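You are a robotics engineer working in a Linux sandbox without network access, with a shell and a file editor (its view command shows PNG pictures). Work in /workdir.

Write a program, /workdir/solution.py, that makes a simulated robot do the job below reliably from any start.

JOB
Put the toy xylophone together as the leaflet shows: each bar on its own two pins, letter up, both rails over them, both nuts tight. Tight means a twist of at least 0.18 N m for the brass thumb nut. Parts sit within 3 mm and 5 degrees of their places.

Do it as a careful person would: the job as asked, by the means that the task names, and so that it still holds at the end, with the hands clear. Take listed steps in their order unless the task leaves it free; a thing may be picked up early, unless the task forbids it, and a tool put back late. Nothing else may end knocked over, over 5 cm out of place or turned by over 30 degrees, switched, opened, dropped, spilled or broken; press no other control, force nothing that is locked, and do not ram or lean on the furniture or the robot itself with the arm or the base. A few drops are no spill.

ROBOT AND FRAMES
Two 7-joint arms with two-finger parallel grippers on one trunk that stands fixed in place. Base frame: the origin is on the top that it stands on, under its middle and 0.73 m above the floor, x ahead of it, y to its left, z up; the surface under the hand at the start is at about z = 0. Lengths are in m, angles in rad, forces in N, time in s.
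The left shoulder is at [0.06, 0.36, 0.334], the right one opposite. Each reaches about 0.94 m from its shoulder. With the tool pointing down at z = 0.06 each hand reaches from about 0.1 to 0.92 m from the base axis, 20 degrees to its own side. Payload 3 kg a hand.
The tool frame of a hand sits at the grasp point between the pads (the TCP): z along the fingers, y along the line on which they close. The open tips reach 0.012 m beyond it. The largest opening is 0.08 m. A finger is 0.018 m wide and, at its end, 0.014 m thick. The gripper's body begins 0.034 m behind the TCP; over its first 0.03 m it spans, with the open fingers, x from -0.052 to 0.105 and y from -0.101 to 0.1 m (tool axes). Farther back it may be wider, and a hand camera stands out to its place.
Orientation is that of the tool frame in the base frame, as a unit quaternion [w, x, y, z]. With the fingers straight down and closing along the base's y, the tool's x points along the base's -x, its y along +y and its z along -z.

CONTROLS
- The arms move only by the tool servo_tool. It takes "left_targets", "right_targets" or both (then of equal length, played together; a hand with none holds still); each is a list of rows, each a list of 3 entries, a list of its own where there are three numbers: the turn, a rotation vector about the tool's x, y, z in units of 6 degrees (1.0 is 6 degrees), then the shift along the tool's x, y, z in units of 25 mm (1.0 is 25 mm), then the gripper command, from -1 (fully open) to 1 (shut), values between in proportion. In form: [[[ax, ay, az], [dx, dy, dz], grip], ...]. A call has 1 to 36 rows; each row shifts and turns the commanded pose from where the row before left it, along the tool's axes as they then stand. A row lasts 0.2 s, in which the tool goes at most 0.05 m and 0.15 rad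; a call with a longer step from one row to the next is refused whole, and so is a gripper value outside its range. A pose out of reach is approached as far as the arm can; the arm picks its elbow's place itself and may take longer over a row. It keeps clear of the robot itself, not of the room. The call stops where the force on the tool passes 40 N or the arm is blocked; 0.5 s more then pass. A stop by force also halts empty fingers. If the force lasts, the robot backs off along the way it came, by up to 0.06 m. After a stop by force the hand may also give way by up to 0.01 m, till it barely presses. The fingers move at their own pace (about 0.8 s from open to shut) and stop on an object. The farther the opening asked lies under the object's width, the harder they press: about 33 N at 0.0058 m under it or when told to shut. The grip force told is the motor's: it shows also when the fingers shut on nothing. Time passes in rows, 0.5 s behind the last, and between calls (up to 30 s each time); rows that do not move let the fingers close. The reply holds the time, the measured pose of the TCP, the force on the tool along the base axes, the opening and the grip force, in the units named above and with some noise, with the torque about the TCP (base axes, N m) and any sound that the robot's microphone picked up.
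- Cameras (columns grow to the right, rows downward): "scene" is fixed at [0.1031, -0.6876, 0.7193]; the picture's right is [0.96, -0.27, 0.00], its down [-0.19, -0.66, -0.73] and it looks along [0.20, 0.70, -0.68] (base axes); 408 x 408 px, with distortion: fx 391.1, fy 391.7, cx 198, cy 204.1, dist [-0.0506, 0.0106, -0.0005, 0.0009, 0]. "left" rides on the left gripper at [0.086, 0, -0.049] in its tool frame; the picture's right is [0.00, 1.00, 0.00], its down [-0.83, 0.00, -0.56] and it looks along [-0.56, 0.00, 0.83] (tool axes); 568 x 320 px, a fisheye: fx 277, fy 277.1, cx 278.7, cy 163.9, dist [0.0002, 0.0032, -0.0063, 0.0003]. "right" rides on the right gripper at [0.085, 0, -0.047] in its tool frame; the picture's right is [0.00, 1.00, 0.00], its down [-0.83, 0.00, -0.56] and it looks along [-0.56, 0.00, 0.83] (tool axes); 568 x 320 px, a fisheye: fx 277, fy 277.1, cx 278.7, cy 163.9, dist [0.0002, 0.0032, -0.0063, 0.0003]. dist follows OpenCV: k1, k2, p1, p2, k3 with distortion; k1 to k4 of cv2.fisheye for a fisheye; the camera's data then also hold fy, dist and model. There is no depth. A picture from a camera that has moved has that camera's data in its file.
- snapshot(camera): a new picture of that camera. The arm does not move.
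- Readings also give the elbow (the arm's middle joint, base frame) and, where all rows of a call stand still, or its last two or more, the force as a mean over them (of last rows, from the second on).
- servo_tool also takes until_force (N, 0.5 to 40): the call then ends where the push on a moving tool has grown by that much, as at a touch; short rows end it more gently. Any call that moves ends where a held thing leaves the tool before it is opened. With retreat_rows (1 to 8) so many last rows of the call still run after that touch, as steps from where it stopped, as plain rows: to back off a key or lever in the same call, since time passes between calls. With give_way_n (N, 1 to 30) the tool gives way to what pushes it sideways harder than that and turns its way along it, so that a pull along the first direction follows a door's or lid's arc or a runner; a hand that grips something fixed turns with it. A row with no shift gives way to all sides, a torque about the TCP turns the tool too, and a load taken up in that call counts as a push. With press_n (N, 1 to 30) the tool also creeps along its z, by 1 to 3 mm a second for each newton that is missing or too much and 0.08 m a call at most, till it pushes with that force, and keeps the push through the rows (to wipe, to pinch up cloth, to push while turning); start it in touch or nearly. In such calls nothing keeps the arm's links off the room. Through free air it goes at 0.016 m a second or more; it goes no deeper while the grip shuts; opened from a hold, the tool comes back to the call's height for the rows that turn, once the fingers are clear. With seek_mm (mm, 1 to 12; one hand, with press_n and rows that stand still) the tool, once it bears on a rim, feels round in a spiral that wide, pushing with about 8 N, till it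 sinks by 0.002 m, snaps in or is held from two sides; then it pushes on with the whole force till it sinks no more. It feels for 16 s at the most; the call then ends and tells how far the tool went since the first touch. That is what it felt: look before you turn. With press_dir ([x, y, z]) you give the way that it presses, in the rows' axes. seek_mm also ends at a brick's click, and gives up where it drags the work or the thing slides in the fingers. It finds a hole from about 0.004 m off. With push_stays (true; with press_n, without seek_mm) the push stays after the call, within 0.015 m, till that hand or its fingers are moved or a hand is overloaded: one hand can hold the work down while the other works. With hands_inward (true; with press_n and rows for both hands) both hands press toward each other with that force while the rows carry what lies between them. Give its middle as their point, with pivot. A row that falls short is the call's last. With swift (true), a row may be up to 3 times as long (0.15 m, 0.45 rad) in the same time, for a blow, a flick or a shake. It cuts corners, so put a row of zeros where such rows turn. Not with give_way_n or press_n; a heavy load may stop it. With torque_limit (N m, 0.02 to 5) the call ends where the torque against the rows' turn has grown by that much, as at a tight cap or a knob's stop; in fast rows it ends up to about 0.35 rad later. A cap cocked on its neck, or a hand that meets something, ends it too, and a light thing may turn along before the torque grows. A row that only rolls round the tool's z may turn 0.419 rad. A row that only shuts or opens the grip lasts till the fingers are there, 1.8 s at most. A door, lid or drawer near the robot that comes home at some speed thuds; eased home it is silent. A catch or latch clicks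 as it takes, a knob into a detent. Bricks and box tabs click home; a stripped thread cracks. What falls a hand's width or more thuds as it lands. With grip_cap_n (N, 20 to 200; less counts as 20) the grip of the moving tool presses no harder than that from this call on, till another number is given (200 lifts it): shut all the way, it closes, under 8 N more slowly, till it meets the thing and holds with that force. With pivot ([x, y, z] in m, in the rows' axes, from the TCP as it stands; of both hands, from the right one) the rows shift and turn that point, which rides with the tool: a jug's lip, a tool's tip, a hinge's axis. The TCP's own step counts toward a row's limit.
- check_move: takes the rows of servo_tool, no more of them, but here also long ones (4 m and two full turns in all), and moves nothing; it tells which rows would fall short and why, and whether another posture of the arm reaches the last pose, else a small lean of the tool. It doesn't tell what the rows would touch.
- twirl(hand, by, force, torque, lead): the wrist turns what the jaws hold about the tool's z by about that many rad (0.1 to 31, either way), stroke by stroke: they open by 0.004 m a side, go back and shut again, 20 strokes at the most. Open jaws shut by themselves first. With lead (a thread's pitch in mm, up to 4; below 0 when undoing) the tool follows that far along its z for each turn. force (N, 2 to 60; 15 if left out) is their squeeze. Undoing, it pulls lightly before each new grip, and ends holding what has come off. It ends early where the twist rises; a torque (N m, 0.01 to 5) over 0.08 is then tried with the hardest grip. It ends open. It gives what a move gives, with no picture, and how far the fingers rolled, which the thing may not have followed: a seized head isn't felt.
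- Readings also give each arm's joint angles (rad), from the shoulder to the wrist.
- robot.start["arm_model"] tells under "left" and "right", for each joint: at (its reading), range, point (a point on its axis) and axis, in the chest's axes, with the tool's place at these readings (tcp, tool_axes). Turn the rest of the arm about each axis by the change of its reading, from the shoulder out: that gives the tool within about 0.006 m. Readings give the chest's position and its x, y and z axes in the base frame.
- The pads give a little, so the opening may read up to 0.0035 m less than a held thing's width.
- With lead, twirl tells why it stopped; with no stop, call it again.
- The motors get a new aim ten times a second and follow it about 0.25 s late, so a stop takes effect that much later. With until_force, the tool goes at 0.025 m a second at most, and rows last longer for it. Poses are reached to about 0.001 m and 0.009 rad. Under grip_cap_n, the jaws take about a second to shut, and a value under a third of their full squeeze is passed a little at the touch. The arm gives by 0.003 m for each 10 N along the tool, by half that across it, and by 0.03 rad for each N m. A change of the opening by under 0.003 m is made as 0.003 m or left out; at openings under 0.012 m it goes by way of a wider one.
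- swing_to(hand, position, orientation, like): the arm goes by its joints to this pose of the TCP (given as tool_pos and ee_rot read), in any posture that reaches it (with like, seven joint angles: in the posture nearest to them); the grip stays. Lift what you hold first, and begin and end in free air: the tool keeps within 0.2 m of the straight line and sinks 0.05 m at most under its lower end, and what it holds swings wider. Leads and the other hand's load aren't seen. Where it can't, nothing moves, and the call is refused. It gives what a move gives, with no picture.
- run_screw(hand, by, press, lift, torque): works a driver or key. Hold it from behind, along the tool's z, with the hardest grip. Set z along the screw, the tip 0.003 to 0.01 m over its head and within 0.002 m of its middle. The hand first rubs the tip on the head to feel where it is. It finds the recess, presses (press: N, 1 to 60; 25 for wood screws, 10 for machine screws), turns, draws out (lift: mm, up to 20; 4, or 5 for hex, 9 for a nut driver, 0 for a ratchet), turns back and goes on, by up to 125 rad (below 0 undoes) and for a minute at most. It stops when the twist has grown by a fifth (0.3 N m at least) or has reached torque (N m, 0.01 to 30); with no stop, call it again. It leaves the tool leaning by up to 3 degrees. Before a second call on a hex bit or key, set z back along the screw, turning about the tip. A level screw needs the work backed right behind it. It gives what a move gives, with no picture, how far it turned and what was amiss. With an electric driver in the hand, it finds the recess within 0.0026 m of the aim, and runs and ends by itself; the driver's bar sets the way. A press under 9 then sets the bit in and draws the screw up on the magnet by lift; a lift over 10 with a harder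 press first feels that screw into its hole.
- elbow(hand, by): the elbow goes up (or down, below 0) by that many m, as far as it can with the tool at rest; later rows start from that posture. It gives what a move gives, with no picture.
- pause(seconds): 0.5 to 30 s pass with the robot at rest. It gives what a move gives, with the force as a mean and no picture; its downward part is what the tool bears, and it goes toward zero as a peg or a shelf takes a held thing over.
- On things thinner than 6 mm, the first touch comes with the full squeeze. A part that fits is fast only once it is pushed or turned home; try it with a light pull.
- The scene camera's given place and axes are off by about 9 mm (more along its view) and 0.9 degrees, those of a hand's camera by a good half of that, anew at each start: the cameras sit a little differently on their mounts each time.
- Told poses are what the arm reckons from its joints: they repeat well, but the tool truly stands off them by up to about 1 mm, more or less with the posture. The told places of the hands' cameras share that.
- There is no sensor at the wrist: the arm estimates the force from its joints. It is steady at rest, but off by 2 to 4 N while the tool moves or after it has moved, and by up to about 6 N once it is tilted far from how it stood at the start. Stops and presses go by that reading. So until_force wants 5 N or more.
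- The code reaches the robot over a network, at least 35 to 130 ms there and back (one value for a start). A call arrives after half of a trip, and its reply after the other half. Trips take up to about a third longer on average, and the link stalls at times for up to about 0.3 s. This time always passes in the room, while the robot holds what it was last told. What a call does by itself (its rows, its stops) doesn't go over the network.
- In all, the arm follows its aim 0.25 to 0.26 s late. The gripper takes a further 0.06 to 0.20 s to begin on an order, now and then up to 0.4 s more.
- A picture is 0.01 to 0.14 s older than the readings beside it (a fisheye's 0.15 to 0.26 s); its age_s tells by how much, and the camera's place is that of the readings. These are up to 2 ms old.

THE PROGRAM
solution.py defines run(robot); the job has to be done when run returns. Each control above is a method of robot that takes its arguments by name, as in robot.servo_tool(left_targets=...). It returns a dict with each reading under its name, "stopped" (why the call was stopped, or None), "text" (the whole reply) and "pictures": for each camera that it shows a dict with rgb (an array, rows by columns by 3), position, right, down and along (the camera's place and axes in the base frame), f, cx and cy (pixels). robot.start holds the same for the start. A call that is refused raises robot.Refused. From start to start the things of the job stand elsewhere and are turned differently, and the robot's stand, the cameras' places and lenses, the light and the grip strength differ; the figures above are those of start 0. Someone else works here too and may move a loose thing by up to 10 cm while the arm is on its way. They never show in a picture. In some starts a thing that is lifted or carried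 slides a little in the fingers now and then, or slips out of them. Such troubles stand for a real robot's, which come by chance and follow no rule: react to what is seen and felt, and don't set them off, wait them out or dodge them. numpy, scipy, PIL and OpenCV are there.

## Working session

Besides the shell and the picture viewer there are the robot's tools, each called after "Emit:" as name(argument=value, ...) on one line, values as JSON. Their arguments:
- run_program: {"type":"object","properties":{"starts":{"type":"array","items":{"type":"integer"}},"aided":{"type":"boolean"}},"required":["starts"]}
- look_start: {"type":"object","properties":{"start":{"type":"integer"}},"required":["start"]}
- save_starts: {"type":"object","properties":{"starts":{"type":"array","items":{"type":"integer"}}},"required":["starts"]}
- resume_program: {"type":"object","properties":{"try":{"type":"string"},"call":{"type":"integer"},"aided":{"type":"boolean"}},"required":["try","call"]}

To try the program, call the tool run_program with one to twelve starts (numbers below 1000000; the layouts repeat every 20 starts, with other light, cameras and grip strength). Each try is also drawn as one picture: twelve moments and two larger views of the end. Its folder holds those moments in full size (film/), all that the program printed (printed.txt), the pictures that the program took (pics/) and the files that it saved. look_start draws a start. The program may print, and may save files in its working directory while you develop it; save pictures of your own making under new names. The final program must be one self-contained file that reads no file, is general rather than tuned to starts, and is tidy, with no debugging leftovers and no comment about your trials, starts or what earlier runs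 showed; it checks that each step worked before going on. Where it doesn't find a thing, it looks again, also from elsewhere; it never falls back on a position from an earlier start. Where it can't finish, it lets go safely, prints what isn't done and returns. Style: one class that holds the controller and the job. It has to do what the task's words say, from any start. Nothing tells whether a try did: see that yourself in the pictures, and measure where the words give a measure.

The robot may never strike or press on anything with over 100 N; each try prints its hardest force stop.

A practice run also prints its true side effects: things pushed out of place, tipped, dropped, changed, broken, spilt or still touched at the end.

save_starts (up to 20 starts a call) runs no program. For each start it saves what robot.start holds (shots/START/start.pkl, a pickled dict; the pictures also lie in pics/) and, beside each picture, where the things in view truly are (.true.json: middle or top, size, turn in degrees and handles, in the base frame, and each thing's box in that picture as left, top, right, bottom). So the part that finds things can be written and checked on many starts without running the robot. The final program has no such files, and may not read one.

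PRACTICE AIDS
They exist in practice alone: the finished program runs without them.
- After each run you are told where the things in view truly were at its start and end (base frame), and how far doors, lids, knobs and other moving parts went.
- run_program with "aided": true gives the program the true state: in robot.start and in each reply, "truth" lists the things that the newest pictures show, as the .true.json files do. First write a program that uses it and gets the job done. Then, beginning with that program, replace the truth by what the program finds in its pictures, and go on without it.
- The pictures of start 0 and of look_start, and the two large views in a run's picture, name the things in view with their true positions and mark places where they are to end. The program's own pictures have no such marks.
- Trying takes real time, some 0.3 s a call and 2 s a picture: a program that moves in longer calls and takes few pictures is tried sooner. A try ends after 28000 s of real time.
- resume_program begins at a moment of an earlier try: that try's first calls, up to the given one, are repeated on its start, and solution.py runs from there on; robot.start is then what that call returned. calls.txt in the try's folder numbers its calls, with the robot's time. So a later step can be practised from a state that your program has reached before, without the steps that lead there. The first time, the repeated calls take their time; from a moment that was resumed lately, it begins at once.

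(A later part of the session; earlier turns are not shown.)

View /tmp/a.png

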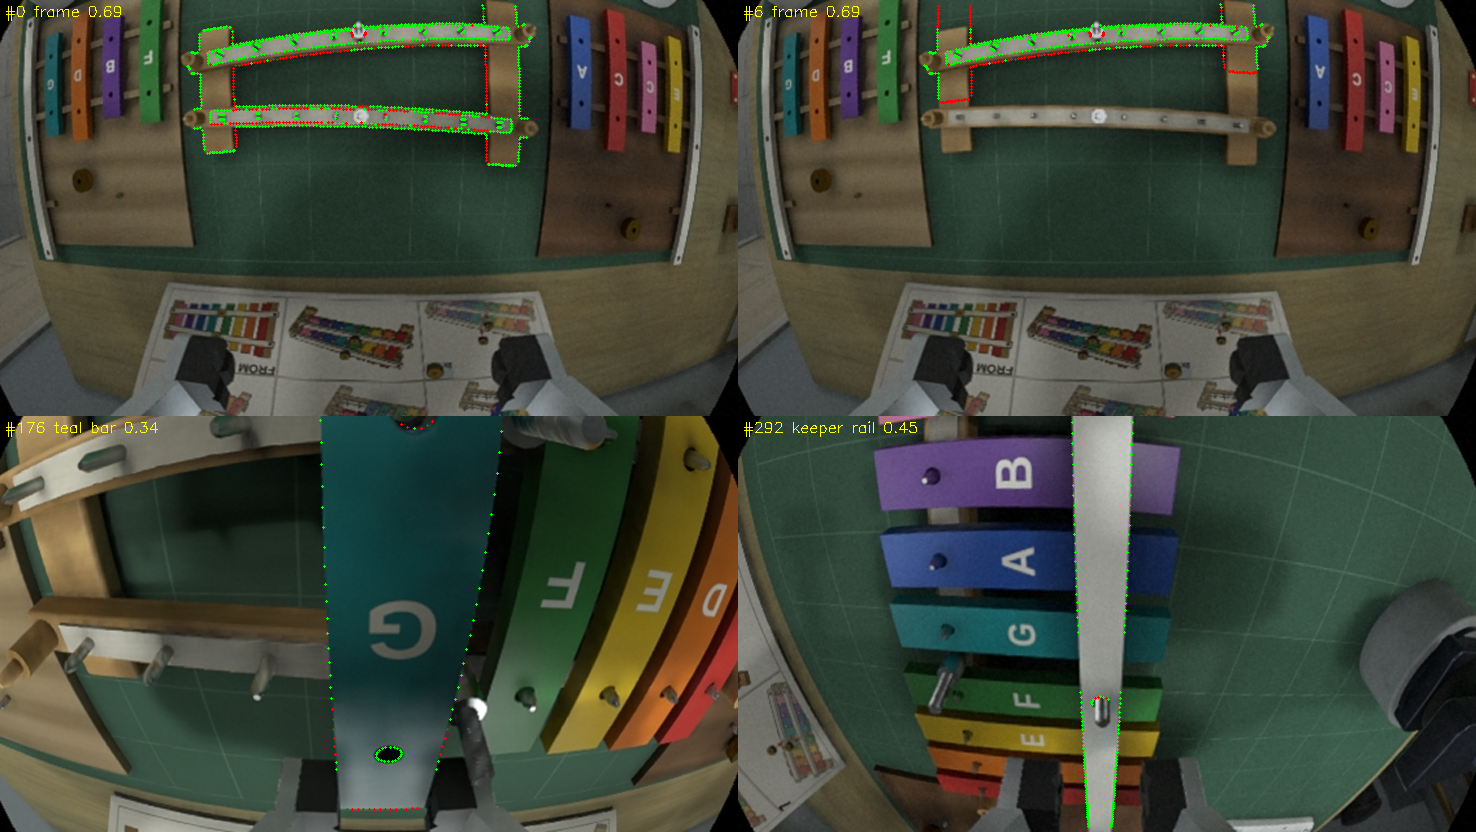

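```bash
cd /workdir/dev; ls; wc -l src/*; cat src/a_head.py
```

```text
base.py
cam.py
e1.py
e2.py
e3.py
e4.py
e5.py
ed.py
geo.py
kin.py
m1.py
m2.py
m3.py
m4.py
m5.py
m6.py
m7.py
m8.py
mk.sh
mont.py
off.py
src
src_v1
src_v2
src_v3
sum.sh
t1.py
t10.py
t11.py
t12.py
t13.py
t14.py
t2.py
t3.py
t4.py
t5.py
t6.py
t7.py
t8.py
t9.py
v.sh
vis0.py
wrap.py
  463 src/a_head.py
  374 src/b_job.py
  265 src/c_job.py
  171 src/d_job.py
   10 src/e_run.py
 1283 total
"""Puts the toy xylophone together: eight tone bars, two keeper rails and two thumb nuts.

Things are found by colour and outline in the hand cameras' pictures and then measured by fitting
their shapes to the edges there. Poses are 4 x 4 matrices in the base frame, in m and rad.
"""
from itertools import product
from types import SimpleNamespace as Record

import cv2
import numpy as np
from scipy import ndimage
from scipy.optimize import minimize
from scipy.spatial.transform import Rotation

X, Y, Z = np.eye(3)
MM = 0.001
DEG = np.pi / 180
SIDES = {"left": 1, "right": -1}
TIP = 12 * MM               # the finger tips' reach beyond the TCP
HOVER = 0.115               # the TCP's height from which the hand goes down
CLEAR = 0.078               # the height above which a hand or its load is clear of the toy
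BITE = 6.5 * MM             # how far down a bar's or rail's sides the finger tips go
NUT_BITE = 10.5 * MM        # and how far down a nut's
GRAIN = 2.5 * MM            # the cells of the maps in which things are searched for
THREAD = 12 * np.pi         # how far a nut runs free from its stud's lead-in down to the rail
TIGHT = 0.22                # the twist that a nut has to stand, in N m
GENTLY = {"step": 0.004, "until_force": 8}
LOOKOUTS = [(0.36, 0.01), (0.33, 0.3), (0.33, -0.3), (0.2, -0.1), (0.2, 0.1), (0.46, 0.25), (0.46, -0.25),
            (0.33, 0.45), (0.33, -0.45)]

# The toy. The frame's x runs from its wide to its narrow end.
BARS = [("red", "C", 151, -119.5), ("orange", "D", 144, -86.5), ("yellow", "E", 137, -53.5),
        ("green", "F", 130, -20.5), ("teal", "G", 122, 20.5), ("blue", "A", 115, 53.5),
        ("purple", "B", 108, 86.5), ("pink", "C", 101, 119.5)]   # colour, letter, length, place
TAPER = 0.0579
FELT_TOP, PIN_TOP, POST_TOP, DOWEL_TOP, STUD_TOP = 31.0, 46.5, 47.5, 59.0, 69.0

# Each material's colours, from shaded to glossy, as (log R/G, log B/G, log brightness).
TONES = {name: np.array(ends) for name, ends in {
    "red": [(1.05, -0.06, 4.3), (0.45, -0.03, 5.1)],
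    "orange": [(0.58, -0.98, 4.4), (0.36, -0.30, 5.1)],
    "yellow": [(0.18, -0.95, 4.7), (0.07, -0.38, 5.3)],
    "green": [(-0.72, -0.66, 4.1), (-0.22, -0.22, 5.3)],
    "teal": [(-0.90, 0.03, 4.0), (-0.30, 0.00, 5.1)],
    "blue": [(-0.42, 0.58, 4.3), (-0.08, 0.26, 5.2)],
    "purple": [(0.40, 0.74, 4.1), (0.08, 0.21, 5.3)],
    "pink": [(0.53, 0.26, 4.7), (0.27, 0.16, 5.3)],
    "brass": [(0.24, -0.75, 3.1), (0.25, -1.15, 4.6)],
    "mirrored": [(0.20, -0.70, 2.9), (-0.20, -0.72, 2.9)],     # brass in which the mat shows
    "white": [(0.01, -0.07, 4.7), (0.01, -0.04, 5.4)],
    "wood": [(0.16, -0.28, 4.2), (0.21, -0.40, 5.0)],
    "board": [(0.20, -0.20, 3.5), (0.11, -0.27, 4.6)],
    "mat": [(-0.35, -0.19, 3.6), (-0.30, -0.15, 4.7)],
    "steel": [(-0.03, -0.02, 3.8), (-0.03, -0.02, 4.5)],
    "dark": [(0.00, 0.00, 2.4), (0.00, 0.00, 3.8)]}.items()}


def unit(v):
    return v / (np.linalg.norm(v, axis=-1, keepdims=True) + 1e-12)


def pose(place=(0, 0, 0), turn=(0, 0, 0)):
    """The pose with this place and this rotation vector."""
    matrix = np.eye(4)
    matrix[:3, :3], matrix[:3, 3] = Rotation.from_rotvec(turn).as_matrix(), place
    return matrix


def inverse(matrix):
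    return np.linalg.inv(matrix)


def carry(matrix, points):
    return points @ matrix[:3, :3].T + matrix[:3, 3]


def turn_of(matrix):
    return Rotation.from_matrix(matrix[..., :3, :3]).as_rotvec()


def yaw_of(matrix):
    return np.arctan2(matrix[1, 0], matrix[0, 0])


def tilt_of(matrix):
    return np.arccos(np.clip(matrix[2, 2], -1, 1))


def level(matrix, height):
    """The pose laid flat at this height."""
    return pose([*matrix[:2, 3], height], Z * yaw_of(matrix))


def raised(matrix, by):
    return pose(Z * by) @ matrix


def angle_of(matrix):
    return np.linalg.norm(turn_of(matrix))


def grid(xs, ys, zs):
    return np.stack(np.meshgrid(xs, ys, zs, indexing="ij"), -1)


AS_IT_IS = np.eye(4)
HALF_TURN = pose(turn=Z * np.pi)
DOWNWARD = pose(turn=Y * np.pi)


# ---------------------------------------------------------------- shapes

def solid(kind, stuff, centre, size, yaw=0.0, rim=0.0):
    """A box, a plate (only its top's edges show), a rod, a drum or a hole's mouth; in mm."""
    return Record(kind=kind, stuff=stuff, pose=pose(np.array(centre) * MM, Z * yaw),
                  half=np.array(size) * MM / 2, rim=rim * MM, trust=1.0)


def upright(kind, stuff, x, y, foot, top, width):
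    return solid(kind, stuff, [x, y, (foot + top) / 2], [width, width, top - foot])


def mouths(places, half_height, width):
    """The upper and lower mouths of holes that go through a part."""
    both = [solid("mouth", "dark", [x, 0, half_height], [width, width, 0]) for x in places * 2]
    for mouth in both[len(places):]:
        mouth.pose = pose(turn=X * np.pi) @ mouth.pose
    return both


def beam_y(x):
    return 34.8 - TAPER * x


def thing(name, kind, solids, looks, height, **more):
    """Something to be found. Its pose is None till then; height is where its top is expected.

    A part also has its seat on the frame, and the heights above that at which it meets its pins
    (entry) and at which the hand lets go of it (drop).
    """
    return Record(name=name, kind=kind, solids=solids, looks=looks, height=height * MM,
                  pose=None, done=False, loose=kind == "nut", setbacks=0, **more)


def make_frame():
    solids = [solid("box", "wood", [x, 0, 8], [31, length, 12], rim=2)
              for x, length in ((-135.3, 160), (135.3, 120))]
    for side in (-1, 1):
        middle, yaw = side * beam_y(0), -side * np.arctan(TAPER)
        solids += [solid("box", "wood", [0, middle, 21], [312, 17.7, 14], yaw, rim=2),
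                   solid("plate", "white", [0, middle, FELT_TOP - 1.2], [268, 12, 2.4], yaw),
                   upright("rod", "steel", 0, middle, FELT_TOP, POST_TOP, 10.6),
                   upright("rod", "steel", 0, middle, POST_TOP, STUD_TOP, 6)]
        solids += [upright("rod", "steel", x, side * beam_y(x), FELT_TOP, PIN_TOP - 1.5, 4.2)
                   for *_, x in BARS]
        for x in (-145.7, 145.7):
            solids += [upright("rod", "wood", x, side * beam_y(x), 28, POST_TOP, 12.7),
                       upright("rod", "wood", x, side * beam_y(x), POST_TOP, DOWEL_TOP - 3, 6)]
    return thing("frame", "frame", solids, {"wood", "white"}, 28)


def make_bar(colour, letter, length, x):
    solids = [solid("box", colour, [0, 0, 0], [length, 24, 9], rim=0.7)]
    solids += mouths([-beam_y(x), beam_y(x)], 4.5, 5.7)
    seat = pose(np.array([x, 0, FELT_TOP + 4.5]) * MM, Z * np.pi / 2)
    return thing(colour + " bar", "bar", solids, {colour}, 25, seat=seat, letter=letter,
                 entry=(PIN_TOP - FELT_TOP) * MM, drop=BITE + 1.5 * MM)


def make_rail(side):
    solids = [solid("plate", "white", [0, 0, 0], [310, 16, 9])] + mouths([-146, 0, 146], 4.5, 7.3)
    seat = pose(np.array([0, side * beam_y(0), POST_TOP + 4.5]) * MM, Z * -side * np.arctan(TAPER))
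    return thing("keeper rail", "rail", solids, {"white", "steel"}, 25, seat=seat,
                 entry=(STUD_TOP - POST_TOP) * MM, drop=1 * MM)


def make_nut(side):
    solids = [upright("drum", "brass", 0, 0, -2.8, 9, 25.2), upright("drum", "brass", 0, 0, -9, -2.8, 12)]
    seat = pose(np.array([0, side * beam_y(0), POST_TOP + 18]) * MM)
    return thing("thumb nut", "nut", solids + mouths([0], 9, 6.3), {"brass", "mirrored", "yellow"}, 18,
                 seat=seat, entry=(STUD_TOP - POST_TOP - 9) * MM, drop=7.5 * MM, turned=0.0)


def make_leaflet():
    """The leaflet, found by its lower margin. Its x points away from the robot, the way the sheet leans."""
    sheet = solid("box", "white", [97, 0, 132], [14, 464, 328])
    sheet.pose = sheet.pose @ pose(turn=Y * 36 * DEG)
    margin = solid("plate", "white", [12, 0, 0], [24, 442, 0])
    return thing("leaflet", "leaflet", [margin], {"white", "steel"}, 0, sheet=sheet)


MAST_FOOT = upright("rod", "dark", 0, 0, 0, 95, 70)


def finger_solids(opening):
    reach = opening / MM / 2
    return [solid("box", "dark", [0, side * (reach + out), z], size) for side in (-1, 1)
            for out, z, size in ((8.5, 1, [22, 20, 26]), (20, -27, [30, 40, 36]))]


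def top_grip(part, along=0.0):
    """The tool's pose, in the part's axes, in which it holds the upright part from above."""
    return pose([along, 0, 9 * MM + TIP - NUT_BITE if part.kind == "nut" else 4.5 * MM + TIP - BITE]) @ DOWNWARD


def hand_points(opening):
    """Points on the finger tips' ends and on the underside of the gripper's body, in the tool's axes."""
    across = opening / 2 + np.linspace(0, 14 * MM, 6)
    tips = grid(np.linspace(-9, 9, 7) * MM, np.r_[-across, across], TIP)
    body = grid(np.linspace(-0.052, 0.03, 12), np.linspace(-0.1, 0.1, 28), -0.034)
    camera = grid(np.linspace(0.036, 0.105, 10), np.linspace(-0.03, 0.03, 9), -0.034)
    return tips.reshape(-1, 3), np.vstack([body.reshape(-1, 3), camera.reshape(-1, 3)])


def lowest_point(solids):
    """The height of the lowest point of some boxes and drums."""
    drops = [s.half[0] * np.hypot(*s.pose[2, :2]) + s.half[2] * abs(s.pose[2, 2]) if s.kind == "drum"
             else np.abs(s.pose[2, :3]) @ s.half for s in solids]
    return min(s.pose[2, 3] - drop for s, drop in zip(solids, drops))


def placed(solids, matrix, **changes):
    return [Record(**{**vars(s), "pose": matrix @ s.pose, **changes}) for s in solids]


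def outline(shape, eye):
    """Points on a solid's outline as seen from the eye, with tangents and outward normals."""
    eye, half, pieces, lines = carry(inverse(shape.pose), eye), shape.half, [], []
    if shape.kind in ("rod", "drum"):
        slant = np.arccos(min(1.0, half[0] / (np.hypot(*eye[:2]) + 1e-9)))
        for angle in np.arctan2(eye[1], eye[0]) + np.array([-slant, slant]):
            normal = np.array([np.cos(angle), np.sin(angle), 0])
            lines.append((normal * half[0], 2, normal))
    if shape.kind in ("drum", "mouth"):
        angles = np.linspace(0, 2 * np.pi, 48 if half[0] > 8 * MM else 20, endpoint=False)
        out = np.stack([np.cos(angles), np.sin(angles), 0 * angles], 1)
        for end in (1, -1) if shape.kind == "drum" else (1,):
            ring = out * half[0] + Z * end * half[2]
            if shape.kind == "mouth":
                shown, normals = unit(eye - ring)[:, 2] > 0.3, out
            else:
                shown = (end * eye[2] > half[2]) != (np.sum((eye - ring) * out, 1) > 0)
                normals = unit(out + Z * end)
            pieces.append((ring[shown], np.cross(Z, out)[shown], normals[shown]))
    if shape.kind in ("box", "plate"):
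        for axis, first, second in [(a, s, t) for a in range(3) for s in (-1, 1) for t in (-1, 1)]:
            corner = np.roll([0.0, first, second], axis)
            edge = corner * (half - shape.rim)
            if shape.kind == "plate":
                if corner[2] * eye[2] > 0:
                    lines.append((edge, axis, corner * (1 - Z)))
            elif np.sum(corner * (eye - edge) > 0) == 1:
                normal = unit(np.cross(eye - edge, np.eye(3)[axis]))
                normal *= np.sign(normal @ corner)
                lines.append((edge + shape.rim * normal, axis, normal))
    for middle, axis, normal in lines:
        length, tangent = half[axis] - shape.rim - 1.5 * MM, np.eye(3)[axis]
        if length > 0:
            count = int(length / (1.5 * MM if length > 0.03 else 0.75 * MM)) + 1
            points = middle + np.linspace(-length, length, count)[:, None] * tangent
            pieces.append((points, np.tile(tangent, (count, 1)), np.tile(normal, (count, 1))))
    points, tangents, normals = np.concatenate([np.zeros((3, 0, 3)), *map(np.array, pieces)], 1)
    axes = shape.pose[:3, :3].T
    return carry(shape.pose, points), tangents @ axes, normals @ axes


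def ray_entries(eye, points, solids):
    """Where the rays from the eye (0) through the points (1) enter each solid; inf for a miss."""
    poses, half = np.array([s.pose for s in solids]), np.array([s.half for s in solids])[:, None]
    start = (eye - poses[:, None, :3, 3]) @ poses[:, :3, :3]
    way = (points - eye) @ poses[:, :3, :3] + 1e-12
    first, last = np.sort([(-half - start) / way, (half - start) / way], 0)
    first, last = first.max(2), last.min(2)
    rods = np.array([s.kind in ("rod", "drum") for s in solids])
    start, way = start[rods, :, :2], way[rods, :, :2]
    speed = np.sum(way ** 2, 2)
    nearest = -np.sum(start * way, 2) / speed
    inside = nearest ** 2 - (np.sum(start ** 2, 2) - half[rods, :, 0] ** 2) / speed
    inside = np.sqrt(np.maximum(inside, 0))
    first[rods] = np.maximum(first[rods], nearest - inside)
    last[rods] = np.minimum(last[rods], nearest + inside)
    return np.where((first < last) & (last > 0), first, np.inf)


# ---------------------------------------------------------------- pictures

def pixels(lens, points):
    """The fisheye's pixels of points given in the camera's axes."""
    radius = np.hypot(points[..., 0], points[..., 1]) + 1e-12
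    angle = np.arctan2(radius, points[..., 2])
    scale = angle * np.polyval([*lens["dist"][::-1], 1], angle ** 2) / radius
    return points[..., :2] * scale[..., None] * [lens["f"], lens["fy"]] + [lens["cx"], lens["cy"]]


def in_picture(lens, spots):
    size = np.array(lens["rgb"].shape[1::-1])
    within = np.all((spots > 3) & (spots < size - 4), -1)
    return within & (np.linalg.norm(spots - size / 2, axis=-1) < size[0] / 2)


def colours_at(lens, spots):
    spots = spots.astype(np.float32)
    return cv2.remap(lens["rgb"].astype(np.float32), spots, None, cv2.INTER_CUBIC).clip(0)


def tone_of(rgb):
    red, green, blue = np.moveaxis(np.log(rgb + 8), -1, 0)
    return np.stack([red - green, blue - green, (red + green + blue) / 3], -1)


def likeness(rgb, stuffs):
    """How likely it is that each pixel shows one of these materials."""
    spread = np.array([0.065, 0.075, 0.35])
    tone, odds = tone_of(rgb) / spread, {}
    for name, (shaded, glossy) in TONES.items():
        off, span = tone - shaded / spread, (glossy - shaded) / spread
        off -= np.clip(off @ span / (span @ span), 0, 1)[..., None] * span
        odds[name] = np.exp(-0.5 * np.sum(off ** 2, -1))
    return sum(odds[name] for name in stuffs) / (sum(odds.values()) + 1e-3)


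def contrast(stuff, behind):
    """The weights that turn a step in tone into 1 for this material's edge in front of that one."""
    if stuff == "dark":
        return -Z
    back = TONES[behind].mean(0) if behind else np.array([0, -0.2, 4.2])
    step = TONES[stuff].mean(0) - back
    weights = step * [1, 1, 0.15]
    return weights / (weights @ step + 1e-3)


def find_edges(lens, spots, normals, contrasts, reach):
    """The offset along each normal of the likeliest edge within reach, and its strength."""
    steps = np.arange(-reach - 3, reach + 4)
    strip = spots[:, None] + steps[:, None] * normals[:, None]
    sideways = (normals[:, ::-1] * [1, -1])[:, None]
    rgb = sum(colours_at(lens, strip + k * sideways) for k in (-1, 0, 1)) / 3
    slope, tone = np.linalg.norm(rgb[:, 2:] - rgb[:, :-2], axis=2), tone_of(rgb)
    fitting = np.clip(2.5 * np.einsum("nsk,nk->ns", tone[:, 1:-5] - tone[:, 5:-1], contrasts), 0, 1)
    before, here, after = slope[:, 1:-3], slope[:, 2:-2], slope[:, 3:-1]
    score = ((here >= before) & (here > after)) * fitting * here / (here + 15)
    score *= np.exp(-0.5 * (steps[3:-3] / (0.7 * reach)) ** 2)
    offsets = steps[3:-3] + 0.5 * (before - after) / np.minimum(before - 2 * here + after, -1e-6)
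    best = np.arange(len(spots)), score.argmax(1)
    return np.where(score[best] > 0.12, offsets[best], 0), np.where(score[best] > 0.12, score[best], 0)


def attitudes(part, cloud):
    """Poses that the part may have if it fills this cloud of points."""
    middle, half = cloud.mean(0), part.solids[0].half[0]
    if part.kind == "nut":
        return [pose(middle - 2 * MM * Z, Z * yaw * DEG) @ pose(turn=Y * tilt * DEG) @ pose(-2.5 * MM * Z)
                for tilt, yaw in [(0, 0), (180, 0), *product((41, 90), range(0, 360, 30))]]
    core = cloud
    for _ in range(4):
        middle = core.mean(0)
        axis = np.linalg.svd(core - middle, full_matrices=False)[2][0]
        apart = np.linalg.norm(np.cross(cloud - middle, axis), axis=1)
        core = cloud[apart <= np.percentile(apart, 70)]
    first, last = np.percentile((core - middle) @ axis, (0.5, 99.5))
    along = pose(middle, Z * np.arctan2(axis[1], axis[0])) @ pose(turn=-Y * np.arcsin(axis[2]))
    return [along @ pose(X * shift, X * roll * DEG) for shift in ((first + last) / 2, first + half, last - half)
            for roll in (0, 30, -30, 60, -60, 90)]


def glyph(letter):
    """The letter as it is printed on a bar, at four pixels to the mm."""
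    sheet = cv2.putText(np.zeros((120, 120), np.uint8), letter, (20, 95), cv2.FONT_HERSHEY_SIMPLEX, 3, 255, 12)
    left, top, width, height = cv2.boundingRect(sheet)
    sheet = cv2.resize(sheet[top:top + height, left:left + width], (44, 51), interpolation=cv2.INTER_AREA)
    return np.pad(sheet, 5).astype(np.float32)


def footprint(solids, yaw):
    """A filter that answers to the solids' shape from above, less a margin round it."""
    corners = np.array([[-1, -1, 0], [1, -1, 0], [1, 1, 0], [-1, 1, 0]])
    angles = np.arange(12) * np.pi / 6
    circle = np.stack([np.cos(angles), np.sin(angles), 0 * angles], 1)
    shapes = [carry(pose(turn=Z * yaw) @ s.pose, (circle if s.kind == "drum" else corners) * s.half)
              [:, 1::-1] / GRAIN for s in solids if s.kind in ("box", "plate", "drum")]
    middle = np.abs(np.vstack(shapes)).max(0).astype(int) + 6
    mask = np.zeros(2 * middle[::-1] + 1, np.uint8)
    for shape in shapes:
        cv2.fillConvexPoly(mask, np.round((shape + middle) * 16).astype(np.int32), 1, shift=4)
    margin = cv2.dilate(mask, cv2.getStructuringElement(cv2.MORPH_ELLIPSE, (9, 9))) - mask
    return (mask / mask.sum() - margin / margin.sum()).astype(np.float32)


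# ---------------------------------------------------------------- arms

def make_arm(model, chest):
    tool = np.eye(4)
    tool[:3, :3] = Rotation.from_matrix(np.transpose(model["tool_axes"])).as_matrix()
    tool[:3, 3] = model["tcp"]
    return Record(at=np.array(model["at"]), limits=np.array(model["range"]).T, tool=chest @ tool,
                  points=carry(chest, np.array(model["point"])),
                  axes=unit(np.array(model["axis"]) @ chest[:3, :3].T))


def forward(arm, postures):
    """The tool's pose and the joints' points and axes in each posture."""
    link, points, axes = np.tile(np.eye(4), (len(postures), 1, 1)), [], []
    for point, axis, angle in zip(arm.points, arm.axes, (postures - arm.at).T):
        points.append(link[:, :3] @ [*point, 1])
        axes.append(link[:, :3, :3] @ axis)
        link[:, :3, :3] = link[:, :3, :3] @ Rotation.from_rotvec(np.outer(angle, axis)).as_matrix()
        link[:, :3, 3] = points[-1] - link[:, :3, :3] @ point
    return link @ arm.tool, np.stack(points, 1), np.stack(axes, 1)


REST = np.array([-0.15, -0.45, 0, 2.45, 0, 1.15, -0.15])
JOINT_WEIGHTS = np.array([1, 1, 1, 1, 0.7, 0.7, 0.4])


def distance(change):
    """The size of a change of posture."""
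    return np.linalg.norm(change * JOINT_WEIGHTS, axis=-1)


def jacobian(tools, points, axes):
    return np.concatenate([np.cross(axes, tools[:, None, :3, 3] - points), 0.3 * axes], 2)


def solve(arm, goal, postures):
    """Postures near the given ones that put the tool at the goal, and which of them do."""
    for _ in range(35):
        tools, points, axes = forward(arm, postures)
        miss = np.hstack([goal[:3, 3] - tools[:, :3, 3], 0.3 * turn_of(goal @ inverse(tools))])
        rates = jacobian(tools, points, axes)
        damped = rates.transpose(0, 2, 1) @ rates + 1e-4 * np.eye(6)
        step = (rates @ np.linalg.solve(damped, miss[..., None]))[..., 0]
        step /= np.maximum(1, 2 * np.abs(step).max(1, keepdims=True))
        postures = np.clip(postures + step, arm.limits[0] + 0.04, arm.limits[1] - 0.04)
    return postures, np.linalg.norm(miss, axis=1) < 0.5 * MM


# Balls that cover an arm. Links: joint, share of the way to the next one, shift along its axis, radius.
LINK_BALLS = np.array([(1, 0, -0.07, 0.06), (1, 0, 0.07, 0.06), (1, 0.5, 0, 0.06), (1, 0.9, 0, 0.06),
                       (3, 0, -0.05, 0.06), (3, 0, 0.05, 0.06), (3, 0.3, 0, 0.08), (3, 0.62, 0, 0.07),
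                       (5, 0, -0.06, 0.055), (5, 0, 0.06, 0.055)])
SHOULDER, FOREARM = slice(0, 4), slice(7, None)
# The hand: x, y and z in the tool's axes, radius.
HAND_BALLS = np.array([(0, 0, -0.2, 0.055), (0, 0, -0.13, 0.05), (-0.01, 0, -0.075, 0.042),
                       (0, -0.07, -0.07, 0.035), (0, 0.07, -0.07, 0.035), (0.082, 0, -0.062, 0.028),
                       (0, -0.04, -0.012, 0.024), (0, 0.04, -0.012, 0.024), (0, 0, -0.006, 0.018)])
NO_LOAD = np.zeros((0, 4))


def balls(tools, points, axes, load=NO_LOAD):
    """The middles and radii of the balls round the links, the hand and, last, its load."""
    joint, share, shift = LINK_BALLS[:, 0].astype(int), LINK_BALLS[:, 1:2], LINK_BALLS[:, 2:3]
    links = points[:, joint] * (1 - share) + points[:, joint + 1] * share + axes[:, joint] * shift
    held = np.vstack([HAND_BALLS, load])
    hand = held[:, :3] @ tools[:, :3, :3].transpose(0, 2, 1) + tools[:, None, :3, 3]
    return np.concatenate([links, hand], 1), np.r_[LINK_BALLS[:, 3], held[:, 3]]


def ball_gaps(middles, radii, others, their_radii):
    """The least gap of each posture's balls to those others."""
    apart = np.linalg.norm(middles[:, :, None] - others[:, None], axis=3)
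    return (apart - radii[:, None] - their_radii).min((1, 2))
```

```bash
cd /workdir/dev; cat src/b_job.py
```

```text
class Unfinished(Exception):
    """The job can't be carried on."""


class Xylophone:
    """The controller of both arms and the job that they do."""

    def __init__(self, robot):
        self.robot, self.now = robot, dict(robot.start)
        self.chance, self.refused = np.random.default_rng(0), []
        chest = pose(self.now["chest position"])
        chest[:3, :3] = np.transpose(self.now["chest axes"])
        self.arms = {hand: make_arm(self.now["arm_model"][hand], chest) for hand in SIDES}
        self.jaws = {hand: -1.0 for hand in SIDES}
        self.load = {hand: None for hand in SIDES}
        self.mount = {hand: np.eye(4) for hand in SIDES}
        self.camera_in_tool = {hand: inverse(self.tool(hand)) @ self.told_camera(self.now["pictures"][hand])
                               for hand in SIDES}
        self.frame, self.leaflet = make_frame(), make_leaflet()
        self.bars = [make_bar(*bar) for bar in BARS]
        self.rails, self.nuts = ([make(side) for side in (-1, 1)] for make in (make_rail, make_nut))
        self.parts = self.bars + self.rails + self.nuts

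    # ------------------------------------------------------------ moving

    def tool(self, hand):
        w, *vector = self.now[hand + "_ee_rot"]
        return pose(self.now[hand + "_tool_pos"], Rotation.from_quat([*vector, w]).as_rotvec())

    def posture(self, hand):
        return np.array(self.now[hand + "_joint angles"], float)

    def call(self, control, **arguments):
        """Runs a control and keeps its readings; True if nothing stopped it."""
        reply = getattr(self.robot, control)(**arguments)
        self.now.update(reply)
        return not reply["stopped"]

    def slide(self, hand, goal, step=0.02, **feel):
        """Moves the tool straight to the goal; True if it got there."""
        start = self.tool(hand)
        way = inverse(start) @ goal
        shift, turn = way[:3, 3], turn_of(way)
        count = int(max(np.linalg.norm(shift) / step, np.linalg.norm(turn) / 0.1)) + 1
        rows = [[list(turn / count / (6 * DEG)),
                 list(shift @ pose(turn=turn * k / count)[:3, :3] / count / 0.025), self.jaws[hand]]
                for k in range(count)]
        for first in range(0, count, 36):
            if not self.call("servo_tool", **{hand + "_targets": rows[first:first + 36]}, **feel):
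                return False
        miss = inverse(goal) @ self.tool(hand)
        return np.linalg.norm(miss[:3, 3]) < 4 * MM and angle_of(miss) < 2 * DEG

    def roll(self, hand, angle, step, **feel):
        """Rolls the tool about its own z, clockwise for a thing below it."""
        count = int(np.ceil(abs(angle) / step - 1e-6))
        rows = [[[0, 0, angle / count / (6 * DEG)], [0, 0, 0], self.jaws[hand]]] * count
        return self.call("servo_tool", **{hand + "_targets": rows}, **feel)

    def room_to_roll(self, hand):
        arm = self.arms[hand]
        return abs(arm.limits[int(arm.axes[6] @ arm.tool[:3, 2] > 0), 6] - self.posture(hand)[6])

    def set_jaws(self, hand, opening, squeeze=200):
        self.jaws[hand] = float(np.clip(1 - opening / 0.04, -1, 1))
        self.call("servo_tool", **{hand + "_targets": [[[0, 0, 0], [0, 0, 0], self.jaws[hand]]]}, grip_cap_n=squeeze)

    def rise(self, hand, height=HOVER):
        tool = self.tool(hand)
        if tool[2, 3] < height - 5 * MM:
            self.slide(hand, raised(tool, height - tool[2, 3]), step=0.012)

    def gaps(self, hand, postures, floor):
        """Each posture's gaps to the room, its gaps to the robot itself, and its kinematics."""
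        arm, other, part = self.arms[hand], self.other(hand), self.load[hand]
        load = NO_LOAD
        if part:
            along = np.linspace(-1, 1, 9)[:, None] * part.solids[0].half[0] * X
            load = np.c_[carry(part.in_hand, along), np.full(9, 0.013)]
        chain = forward(arm, postures)
        middles, radii = balls(*chain, load)
        rest, rest_radii = balls(*forward(self.arms[other], self.posture(other)[None]))
        room = [(middles[..., 2] - radii).min(1) - floor, self.leaflet_gap(middles, radii),
                ball_gaps(middles, radii, rest, rest_radii) - 0.06]
        far = middles[:, FOREARM], radii[FOREARM]
        column = arm.points[0] - np.linspace(0.05, 0.3, 6)[:, None] * Z
        mast = np.linspace(0.02, 0.4, 9)[:, None] * Z
        bulge = 0.045 * np.maximum(0, -np.sin(postures[:, 4]))      # the forearm's, toward the shoulder
        own = [ball_gaps(*far, column[None], 0.085), ball_gaps(*far, mast[None], 0.01),
               ball_gaps(*far, middles[:, SHOULDER], radii[SHOULDER]) - bulge]
        return np.array(room), np.array(own), chain

    def leaflet_gap(self, middles, radii):
        """The leaflet leans back from its lower edge; till that is found a wide berth is kept."""
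        edge, half = (pose([0.45, 0, 0]), 0.3) if self.leaflet.pose is None else (self.leaflet.pose, 0.228)
        x, y, z = np.moveaxis(carry(inverse(edge), middles), -1, 0)
        beyond = np.array([0.589 * z - 0.808 * x, np.abs(y) - half, z - 0.265])
        return (np.linalg.norm(beyond.clip(0), axis=0) + beyond.max(0).clip(None, 0) - radii).min(1)

    def risk(self, hand, postures, floor=CLEAR):
        """A cost that grows toward the room, the robot, the joints' ends and refused postures; and the hits."""
        room, own, chain = self.gaps(hand, postures, floor)
        limits = self.arms[hand].limits
        cost = (2 * np.logaddexp(0, -room / 0.006).sum(0) + 1.4 * np.logaddexp(0, -own / 0.012).sum(0)
                + 2 * np.exp(-np.minimum(postures - limits[0], limits[1] - postures) / 0.12).sum(1))
        for refused in self.refused:
            cost += np.exp(-(distance(postures - refused) / 0.4) ** 2)
        return cost, (room.min(0) < 0) | (own.min(0) < 0), chain

    @staticmethod
    def other(hand):
        return "right" if hand == "left" else "left"

    def choices(self, hand, goals, depth, dislike):
        """Postures for the goals, best first, from which the tool can also go down by depth."""
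        arm, found = self.arms[hand], []
        for index in np.argsort(dislike):
            if found and dislike[index] > max(found[0].cost - 1, min(dislike)):
                break
            seeds = self.chance.uniform(*arm.limits, (600, 7))
            seeds[:100] = self.posture(hand) + self.chance.normal(0, 0.4, (100, 7)) * [1, 1, 1, 1, 1, 1, 5]
            high, good = solve(arm, goals[index], seeds)
            low, reached = solve(arm, raised(goals[index], -depth), high)
            cost = dislike[index] + 0.15 * distance(high - self.posture(hand)) + 0.3 * distance(low - high)
            for postures, floor in ((high, CLEAR), (low, -1)):
                risk, hits, chain = self.risk(hand, postures, floor)
                cost += risk + 0.02 / (np.linalg.svd(jacobian(*chain), compute_uv=False)[:, -1] + 0.01)
                good &= reached & ~hits
            found += [Record(cost=c, posture=q, index=index) for c, q in zip(cost[good], high[good])]
            found.sort(key=lambda choice: choice.cost)
        return found

    def route(self, hand, end, shake):
        """Postures that lead clear of everything to the end, with a load kept low and level; or None."""
        start, limits, loaded = self.posture(hand), self.arms[hand].limits, bool(self.load[hand])
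        legs = int(distance(end - start) / (0.45 if loaded else 0.9) + shake) + 1
        shares = np.arange(4 * legs + 1) / 4
        blend = np.clip(1 - np.abs(shares[:, None] - np.arange(legs + 1)), 0, 1)

        def with_ends(flat):
            return np.vstack([start, flat.reshape(-1, 7), end])

        def cost_and_slope(flat):
            stops = with_ends(flat)
            probes = (blend @ stops)[:, None] + np.vstack([np.zeros(7), 1e-5 * np.eye(7)])
            cost, _, (tools, _, _) = self.risk(hand, probes.reshape(-1, 7))
            if loaded:
                cost += 8 * (1 + tools[:, 2, 2]) + ((tools[:, 2, 3] - HOVER) / 0.04) ** 2
            cost, steps = cost.reshape(-1, 8) / 4, np.diff(stops, axis=0)
            slope = blend.T @ (cost[:, 1:] - cost[:, :1]) / 1e-5
            pull = 2 * steps * JOINT_WEIGHTS ** 2
            return cost[:, 0].sum() + np.sum(pull * steps), (slope[1:-1] - 2 * np.diff(pull, axis=0)).ravel()

        flat = (np.linspace(start, end, legs + 1)[1:-1] + self.chance.normal(0, 0.3 * shake, 7)).ravel()
        if legs > 1:
            flat = minimize(cost_and_slope, flat, jac=True, method="L-BFGS-B", options={"maxiter": 80},
                            bounds=np.tile(limits.T + [0.08, -0.08], (legs - 1, 1))).x
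        room = self.gaps(hand, blend @ with_ends(flat), CLEAR)[0]
        clear = np.all(room.min(1) > np.minimum(room[:, 0], 0) - 2 * MM)
        return with_ends(flat)[1:] if clear else None

    def swing(self, hand, posture, splits=2):
        """Goes by the joints to the posture, in shorter swings if a long one is refused."""
        tool = forward(self.arms[hand], posture[None])[0][0]
        x, y, z, w = Rotation.from_matrix(tool[:3, :3]).as_quat()
        try:
            return self.call("swing_to", hand=hand, position=list(tool[:3, 3]), orientation=[w, x, y, z],
                             like=list(posture))
        except self.robot.Refused:
            self.refused.append(posture)
            halves = (self.posture(hand) + posture) / 2, posture
            return splits > 0 and all(self.swing(hand, half, splits - 1) for half in halves)

    def go(self, hand, posture, tries):
        stops = self.route(hand, posture, min(tries, 2))
        return stops is not None and all(self.swing(hand, stop) for stop in stops)

    def travel(self, hand, goals, depth=0.0, dislike=None):
        """Takes the tool through free air to the best of the goals; gives its index, or None."""
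        self.rise(hand)
        self.refused = []
        for tries in range(7):
            choices = self.choices(hand, goals, depth, dislike or [0] * len(goals))[:3 * tries + 1]
            if not choices or self.load[hand] and not self.holds(hand):
                break
            if self.go(hand, choices[-1].posture, tries):
                return choices[-1].index
        return None

    def park(self, hand):
        """Takes an arm out of the other one's way; False if it found no way there."""
        self.rise(hand)
        self.refused = []
        return distance(self.posture(hand) - REST) < 0.3 or any(self.go(hand, REST, tries) for tries in range(7))

    def holds(self, hand):
        return -5 * MM < self.now[hand + "_opening"] - self.load[hand].width < 3 * MM

    # ------------------------------------------------------------ seeing

    @staticmethod
    def told_camera(lens):
        axes = np.stack([lens["right"], lens["down"], lens["along"]], 1)
        return pose(lens["position"], turn_of(axes))

    def snap(self, hand, aim=None):
        self.call("pause", seconds=0.5)
        lens = self.robot.snapshot(camera=hand)["pictures"][hand]
        return Record(hand=hand, lens=lens, told=self.told_camera(lens), tool=self.tool(hand), aim=aim,
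                      fingers=placed(finger_solids(self.now[hand + "_opening"]), self.tool(hand)))

    def camera(self, view):
        return view.told @ self.mount[view.hand]

    def project(self, view, points):
        return pixels(view.lens, carry(inverse(self.camera(view)), points))

    def viewpoint(self, hand, spot, yaw, height, lean=20 * DEG):
        """The tool's pose from which its camera, this high above the spot, looks at it."""
        tool = pose(turn=Z * yaw) @ pose(turn=Y * lean) @ DOWNWARD
        camera = tool @ self.camera_in_tool[hand]
        sight = camera[:3, 2] - 0.08 * camera[:3, 1]
        tool[:3, 3] = spot + sight * height / sight[2] - camera[:3, 3]
        return tool

    def look(self, hand, spot, height, yaws=(0, 90, 180, -90), lean=20 * DEG):
        """A view of the spot from above, or None if the hand can't get there."""
        ways = list(product(yaws, (0, -15, 15, 30), (0, 0.06)))
        goals = [self.viewpoint(hand, spot, yaw * DEG, height + up, lean + more * DEG) for yaw, more, up in ways]
        index = self.travel(hand, goals, dislike=[abs(more) / 15 + up / 0.04 for _, more, up in ways])
        return None if index is None else self.snap(hand, spot)

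    def others(self, subject):
        """The solids of all that is known to stand or lie on the table, but for the subject's."""
        lying = [other for other in (self.frame, *self.parts) if other.pose is not None and not other.done
                 and not any(other is this for this in (subject, *self.load.values()))]
        solids = [MAST_FOOT] + [s for other in lying for s in placed(other.solids, other.pose) if s.kind != "mouth"]
        return solids + ([] if self.leaflet.pose is None else placed([self.leaflet.sheet], self.leaflet.pose))

    def surroundings(self, subject, view):
        """The solids that may hide the subject in the view or stand behind it."""
        solids, part = view.fingers + self.others(subject), self.load[view.hand]
        if part and part is not subject:
            solids += placed([s for s in part.solids if s.kind != "mouth"], view.tool @ part.in_hand)
        return solids

    def edges(self, subject, view, reach):
        """Points of the subject's outline that the view should show, and the edges found near them."""
        eye, shapes = self.camera(view)[:3, 3], placed(subject.solids, subject.pose)
        pieces = [outline(shape, eye) for shape in shapes]
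        owner = np.repeat(np.arange(len(shapes)), [len(piece[0]) for piece in pieces])
        points, tangents, normals = (np.vstack(column) for column in zip(*pieces))
        spots = self.project(view, points)
        keep = in_picture(view.lens, spots)
        if keep.sum() < 5:
            return None
        owner, points, tangents, normals, spots = (a[keep] for a in (owner, points, tangents, normals, spots))
        solids, own = shapes + self.surroundings(subject, view), (owner, np.arange(len(owner)))
        stuffs, seen = np.array([s.stuff for s in solids]), True
        for shift in (-0.7 * MM, 0.7 * MM):
            entries = ray_entries(eye, points + shift * normals, solids)
            entries[own] = np.inf
            seen &= entries.min(0) > 0.995
        behind = np.where(np.isfinite(entries.min(0)), stuffs[entries.argmin(0)],
                          "mat" if subject is self.frame else "")
        seen &= behind != stuffs[owner]
        across = unit(self.project(view, points + 1e-4 * tangents) - spots)[:, ::-1] * [1, -1]
        across *= np.sign(np.sum(across * (self.project(view, points + 1e-4 * normals) - spots), 1))[:, None]
        pairs = list(zip(stuffs[owner], behind))
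        table = {pair: contrast(*pair) for pair in set(pairs)}
        offsets, strength = find_edges(view.lens, spots, across, np.array([table[p] for p in pairs]), reach)
        rates = np.stack([np.sum((self.project(view, points + 1e-5 * axis) - spots) * across, 1)
                          for axis in np.eye(3)], 1) / 1e-5
        trust = np.array([s.trust for s in shapes])[owner]
        return Record(points=points[seen], rates=rates[seen], offsets=offsets[seen], spots=spots[seen],
                      strength=strength[seen], trust=trust[seen])

    def fit(self, subject, views, slack, reaches, calibrate=False):
        """Moves the subject, and the camera on its mount if asked, till its outline lies on the edges.

        slack is how far it may be off: mm along and degrees about its axes. Gives the share of the
        outline that has an edge on it in the end, lengthwise or crosswise, whichever is less.
        """
        give = np.r_[np.array(slack) * np.repeat([MM, DEG], 3),
                     np.array([4, 4, 8, 8, 8, 8]) * (1e-3 if calibrate else 1e-9)]
        moved, hand = np.zeros(12), views[0].hand
        for reach in reaches:
            found = [(view, self.edges(subject, view, reach)) for view in views]
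            found = [(view, edges) for view, edges in found if edges]
            if sum(len(edges.points) for _, edges in found) < 15:
                return 0.0
            rates = np.vstack([np.hstack([self.twist_rates(subject.pose, edges),
                                          -self.twist_rates(self.camera(view), edges)])
                               for view, edges in found]) * give
            offsets, strength, trust = (np.concatenate([getattr(edges, name) for _, edges in found])
                                        for name in ("offsets", "strength", "trust"))
            step = np.zeros(12)
            for width in (1.0, 0.5, 0.25):
                weights = strength * trust / (1 + ((offsets - rates @ step) / (width * reach)) ** 2) / reach ** 2
                step = np.linalg.solve(rates.T @ (weights[:, None] * rates) + np.eye(12),
                                       rates.T @ (weights * offsets) - moved)
            moved += step
            subject.pose = subject.pose @ pose(*np.split((step * give)[:6], 2))
            if calibrate:
                self.mount[hand] = self.mount[hand] @ pose(*np.split((step * give)[6:], 2))
        matched = (strength > 0) / (1 + ((offsets - rates @ step) / 2.5) ** 2)
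        telling = trust[:, None] * unit(rates[:, :2] / give[:2]) ** 4
        return float(np.min(matched @ telling / (telling.sum(0) + 1)))

    @staticmethod
    def twist_rates(body, edges):
        """How the edges' offsets change as a body shifts along and turns about its own axes."""
        rates = edges.rates @ body[:3, :3]
        return np.hstack([rates, np.cross(carry(inverse(body), edges.points), rates)])

    def shows(self, subject, view, points):
        """How much the view looks like the subject at each point, from -0.4 up; 0 where it can't tell."""
        spots, eye = self.project(view, points), self.camera(view)[:3, 3]
        seen = in_picture(view.lens, spots)
        for shape in self.surroundings(subject, view):
            if shape.kind != "rod" and (shape.stuff in subject.looks or shape.pose[2, 3] > CLEAR):
                wider = Record(**{**vars(shape), "half": shape.half + 2 * MM})
                seen[seen] = np.isinf(ray_entries(eye, points[seen], [wider])[0])
        columns, rows = np.moveaxis(np.round(spots).astype(int) * seen[..., None], -1, 0)
        return (likeness(view.lens["rgb"].astype(float), subject.looks)[rows, columns] - 0.4) * seen

    def map_of(self, subject, view):
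        """Points all over the table at the subject's height, and how much they look like it."""
        points = grid(np.arange(0.0, 0.68, GRAIN), np.arange(-0.62, 0.66, GRAIN), subject.height)[:, :, 0]
        steep = unit(self.camera(view)[:3, 3] - points)[..., 2] > 0.42
        return points, (self.shows(subject, view, points) * steep).astype(np.float32)

    def search(self, subject, view, within=0.26):
        """Level poses near the view's aim where it shows the subject's colours and shape, best first."""
        points, shown = self.map_of(subject, view)
        first, last = {"frame": (0, 360), "leaflet": (-24, 25), "nut": (0, 1)}.get(subject.kind, (0, 180))
        yaws = np.arange(first, last, 3) * DEG
        scores = np.array([cv2.filter2D(shown, -1, footprint(subject.solids, yaw),
                                        borderType=cv2.BORDER_CONSTANT) for yaw in yaws])
        best, found = scores.max(0) * (np.linalg.norm(points - view.aim, axis=-1) < within), []
        drop = subject.height if subject is self.frame else subject.solids[0].half[2]
        while len(found) < 8 and best.max() > 0.15:
            at = np.unravel_index(best.argmax(), best.shape)
            yaw = yaws[scores[:, at[0], at[1]].argmax()]
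            found.append(Record(score=best[at], pose=pose(points[at] - Z * drop, Z * yaw)))
            best[np.linalg.norm(points - points[at], axis=-1) < 0.014] = 0
        return found

    def hulls(self, part, views):
        """The largest lumps of points near the part's last place that all the views show in its colours."""
        reach = np.arange(-1, 1, 0.02) * (part.solids[0].half[0] + 0.035)
        points = grid(part.pose[0, 3] + reach, part.pose[1, 3] + reach, np.arange(0, CLEAR, 2 * MM))
        inside, votes = np.ones(points.shape[:3], bool), np.zeros(points.shape[:3])
        for view in views:
            shown = self.shows(part, view, points[inside])
            votes[inside] += shown > 0
            inside[inside] = shown >= 0
        inside &= votes >= 2
        lumps, _ = ndimage.label(ndimage.binary_dilation(inside, iterations=1 if part.kind == "nut" else 3))
        sizes = np.bincount(lumps[inside], minlength=1)
        return [points[inside & (lumps == label)] for label in np.argsort(-sizes)[:3] if sizes[label] >= 50]

    def read_letter(self, bar, views):
        """Turns the bar's pose the way that its letter stands; with none to be seen, that is underneath."""
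        face, sign = grid(*[np.arange(10, -10, -0.25) * MM] * 2, 4.5 * MM)[:, :, 0], glyph(bar.letter)
        ways = [bar.pose @ over @ turn for over in (AS_IT_IS, DOWNWARD) for turn in (AS_IT_IS, HALF_TURN)]
        best, bar.pose = 0.55, max(ways, key=tilt_of)
        for way, view in product(ways, views):
            if unit(carry(inverse(way), self.camera(view)[:3, 3]))[2] > 0.3:
                paleness = np.log(colours_at(view.lens, self.project(view, carry(way, face))).min(-1) + 8)
                score = cv2.matchTemplate(paleness, sign, cv2.TM_CCOEFF_NORMED).max()
                if score > best:
                    best, bar.pose = score, way
```

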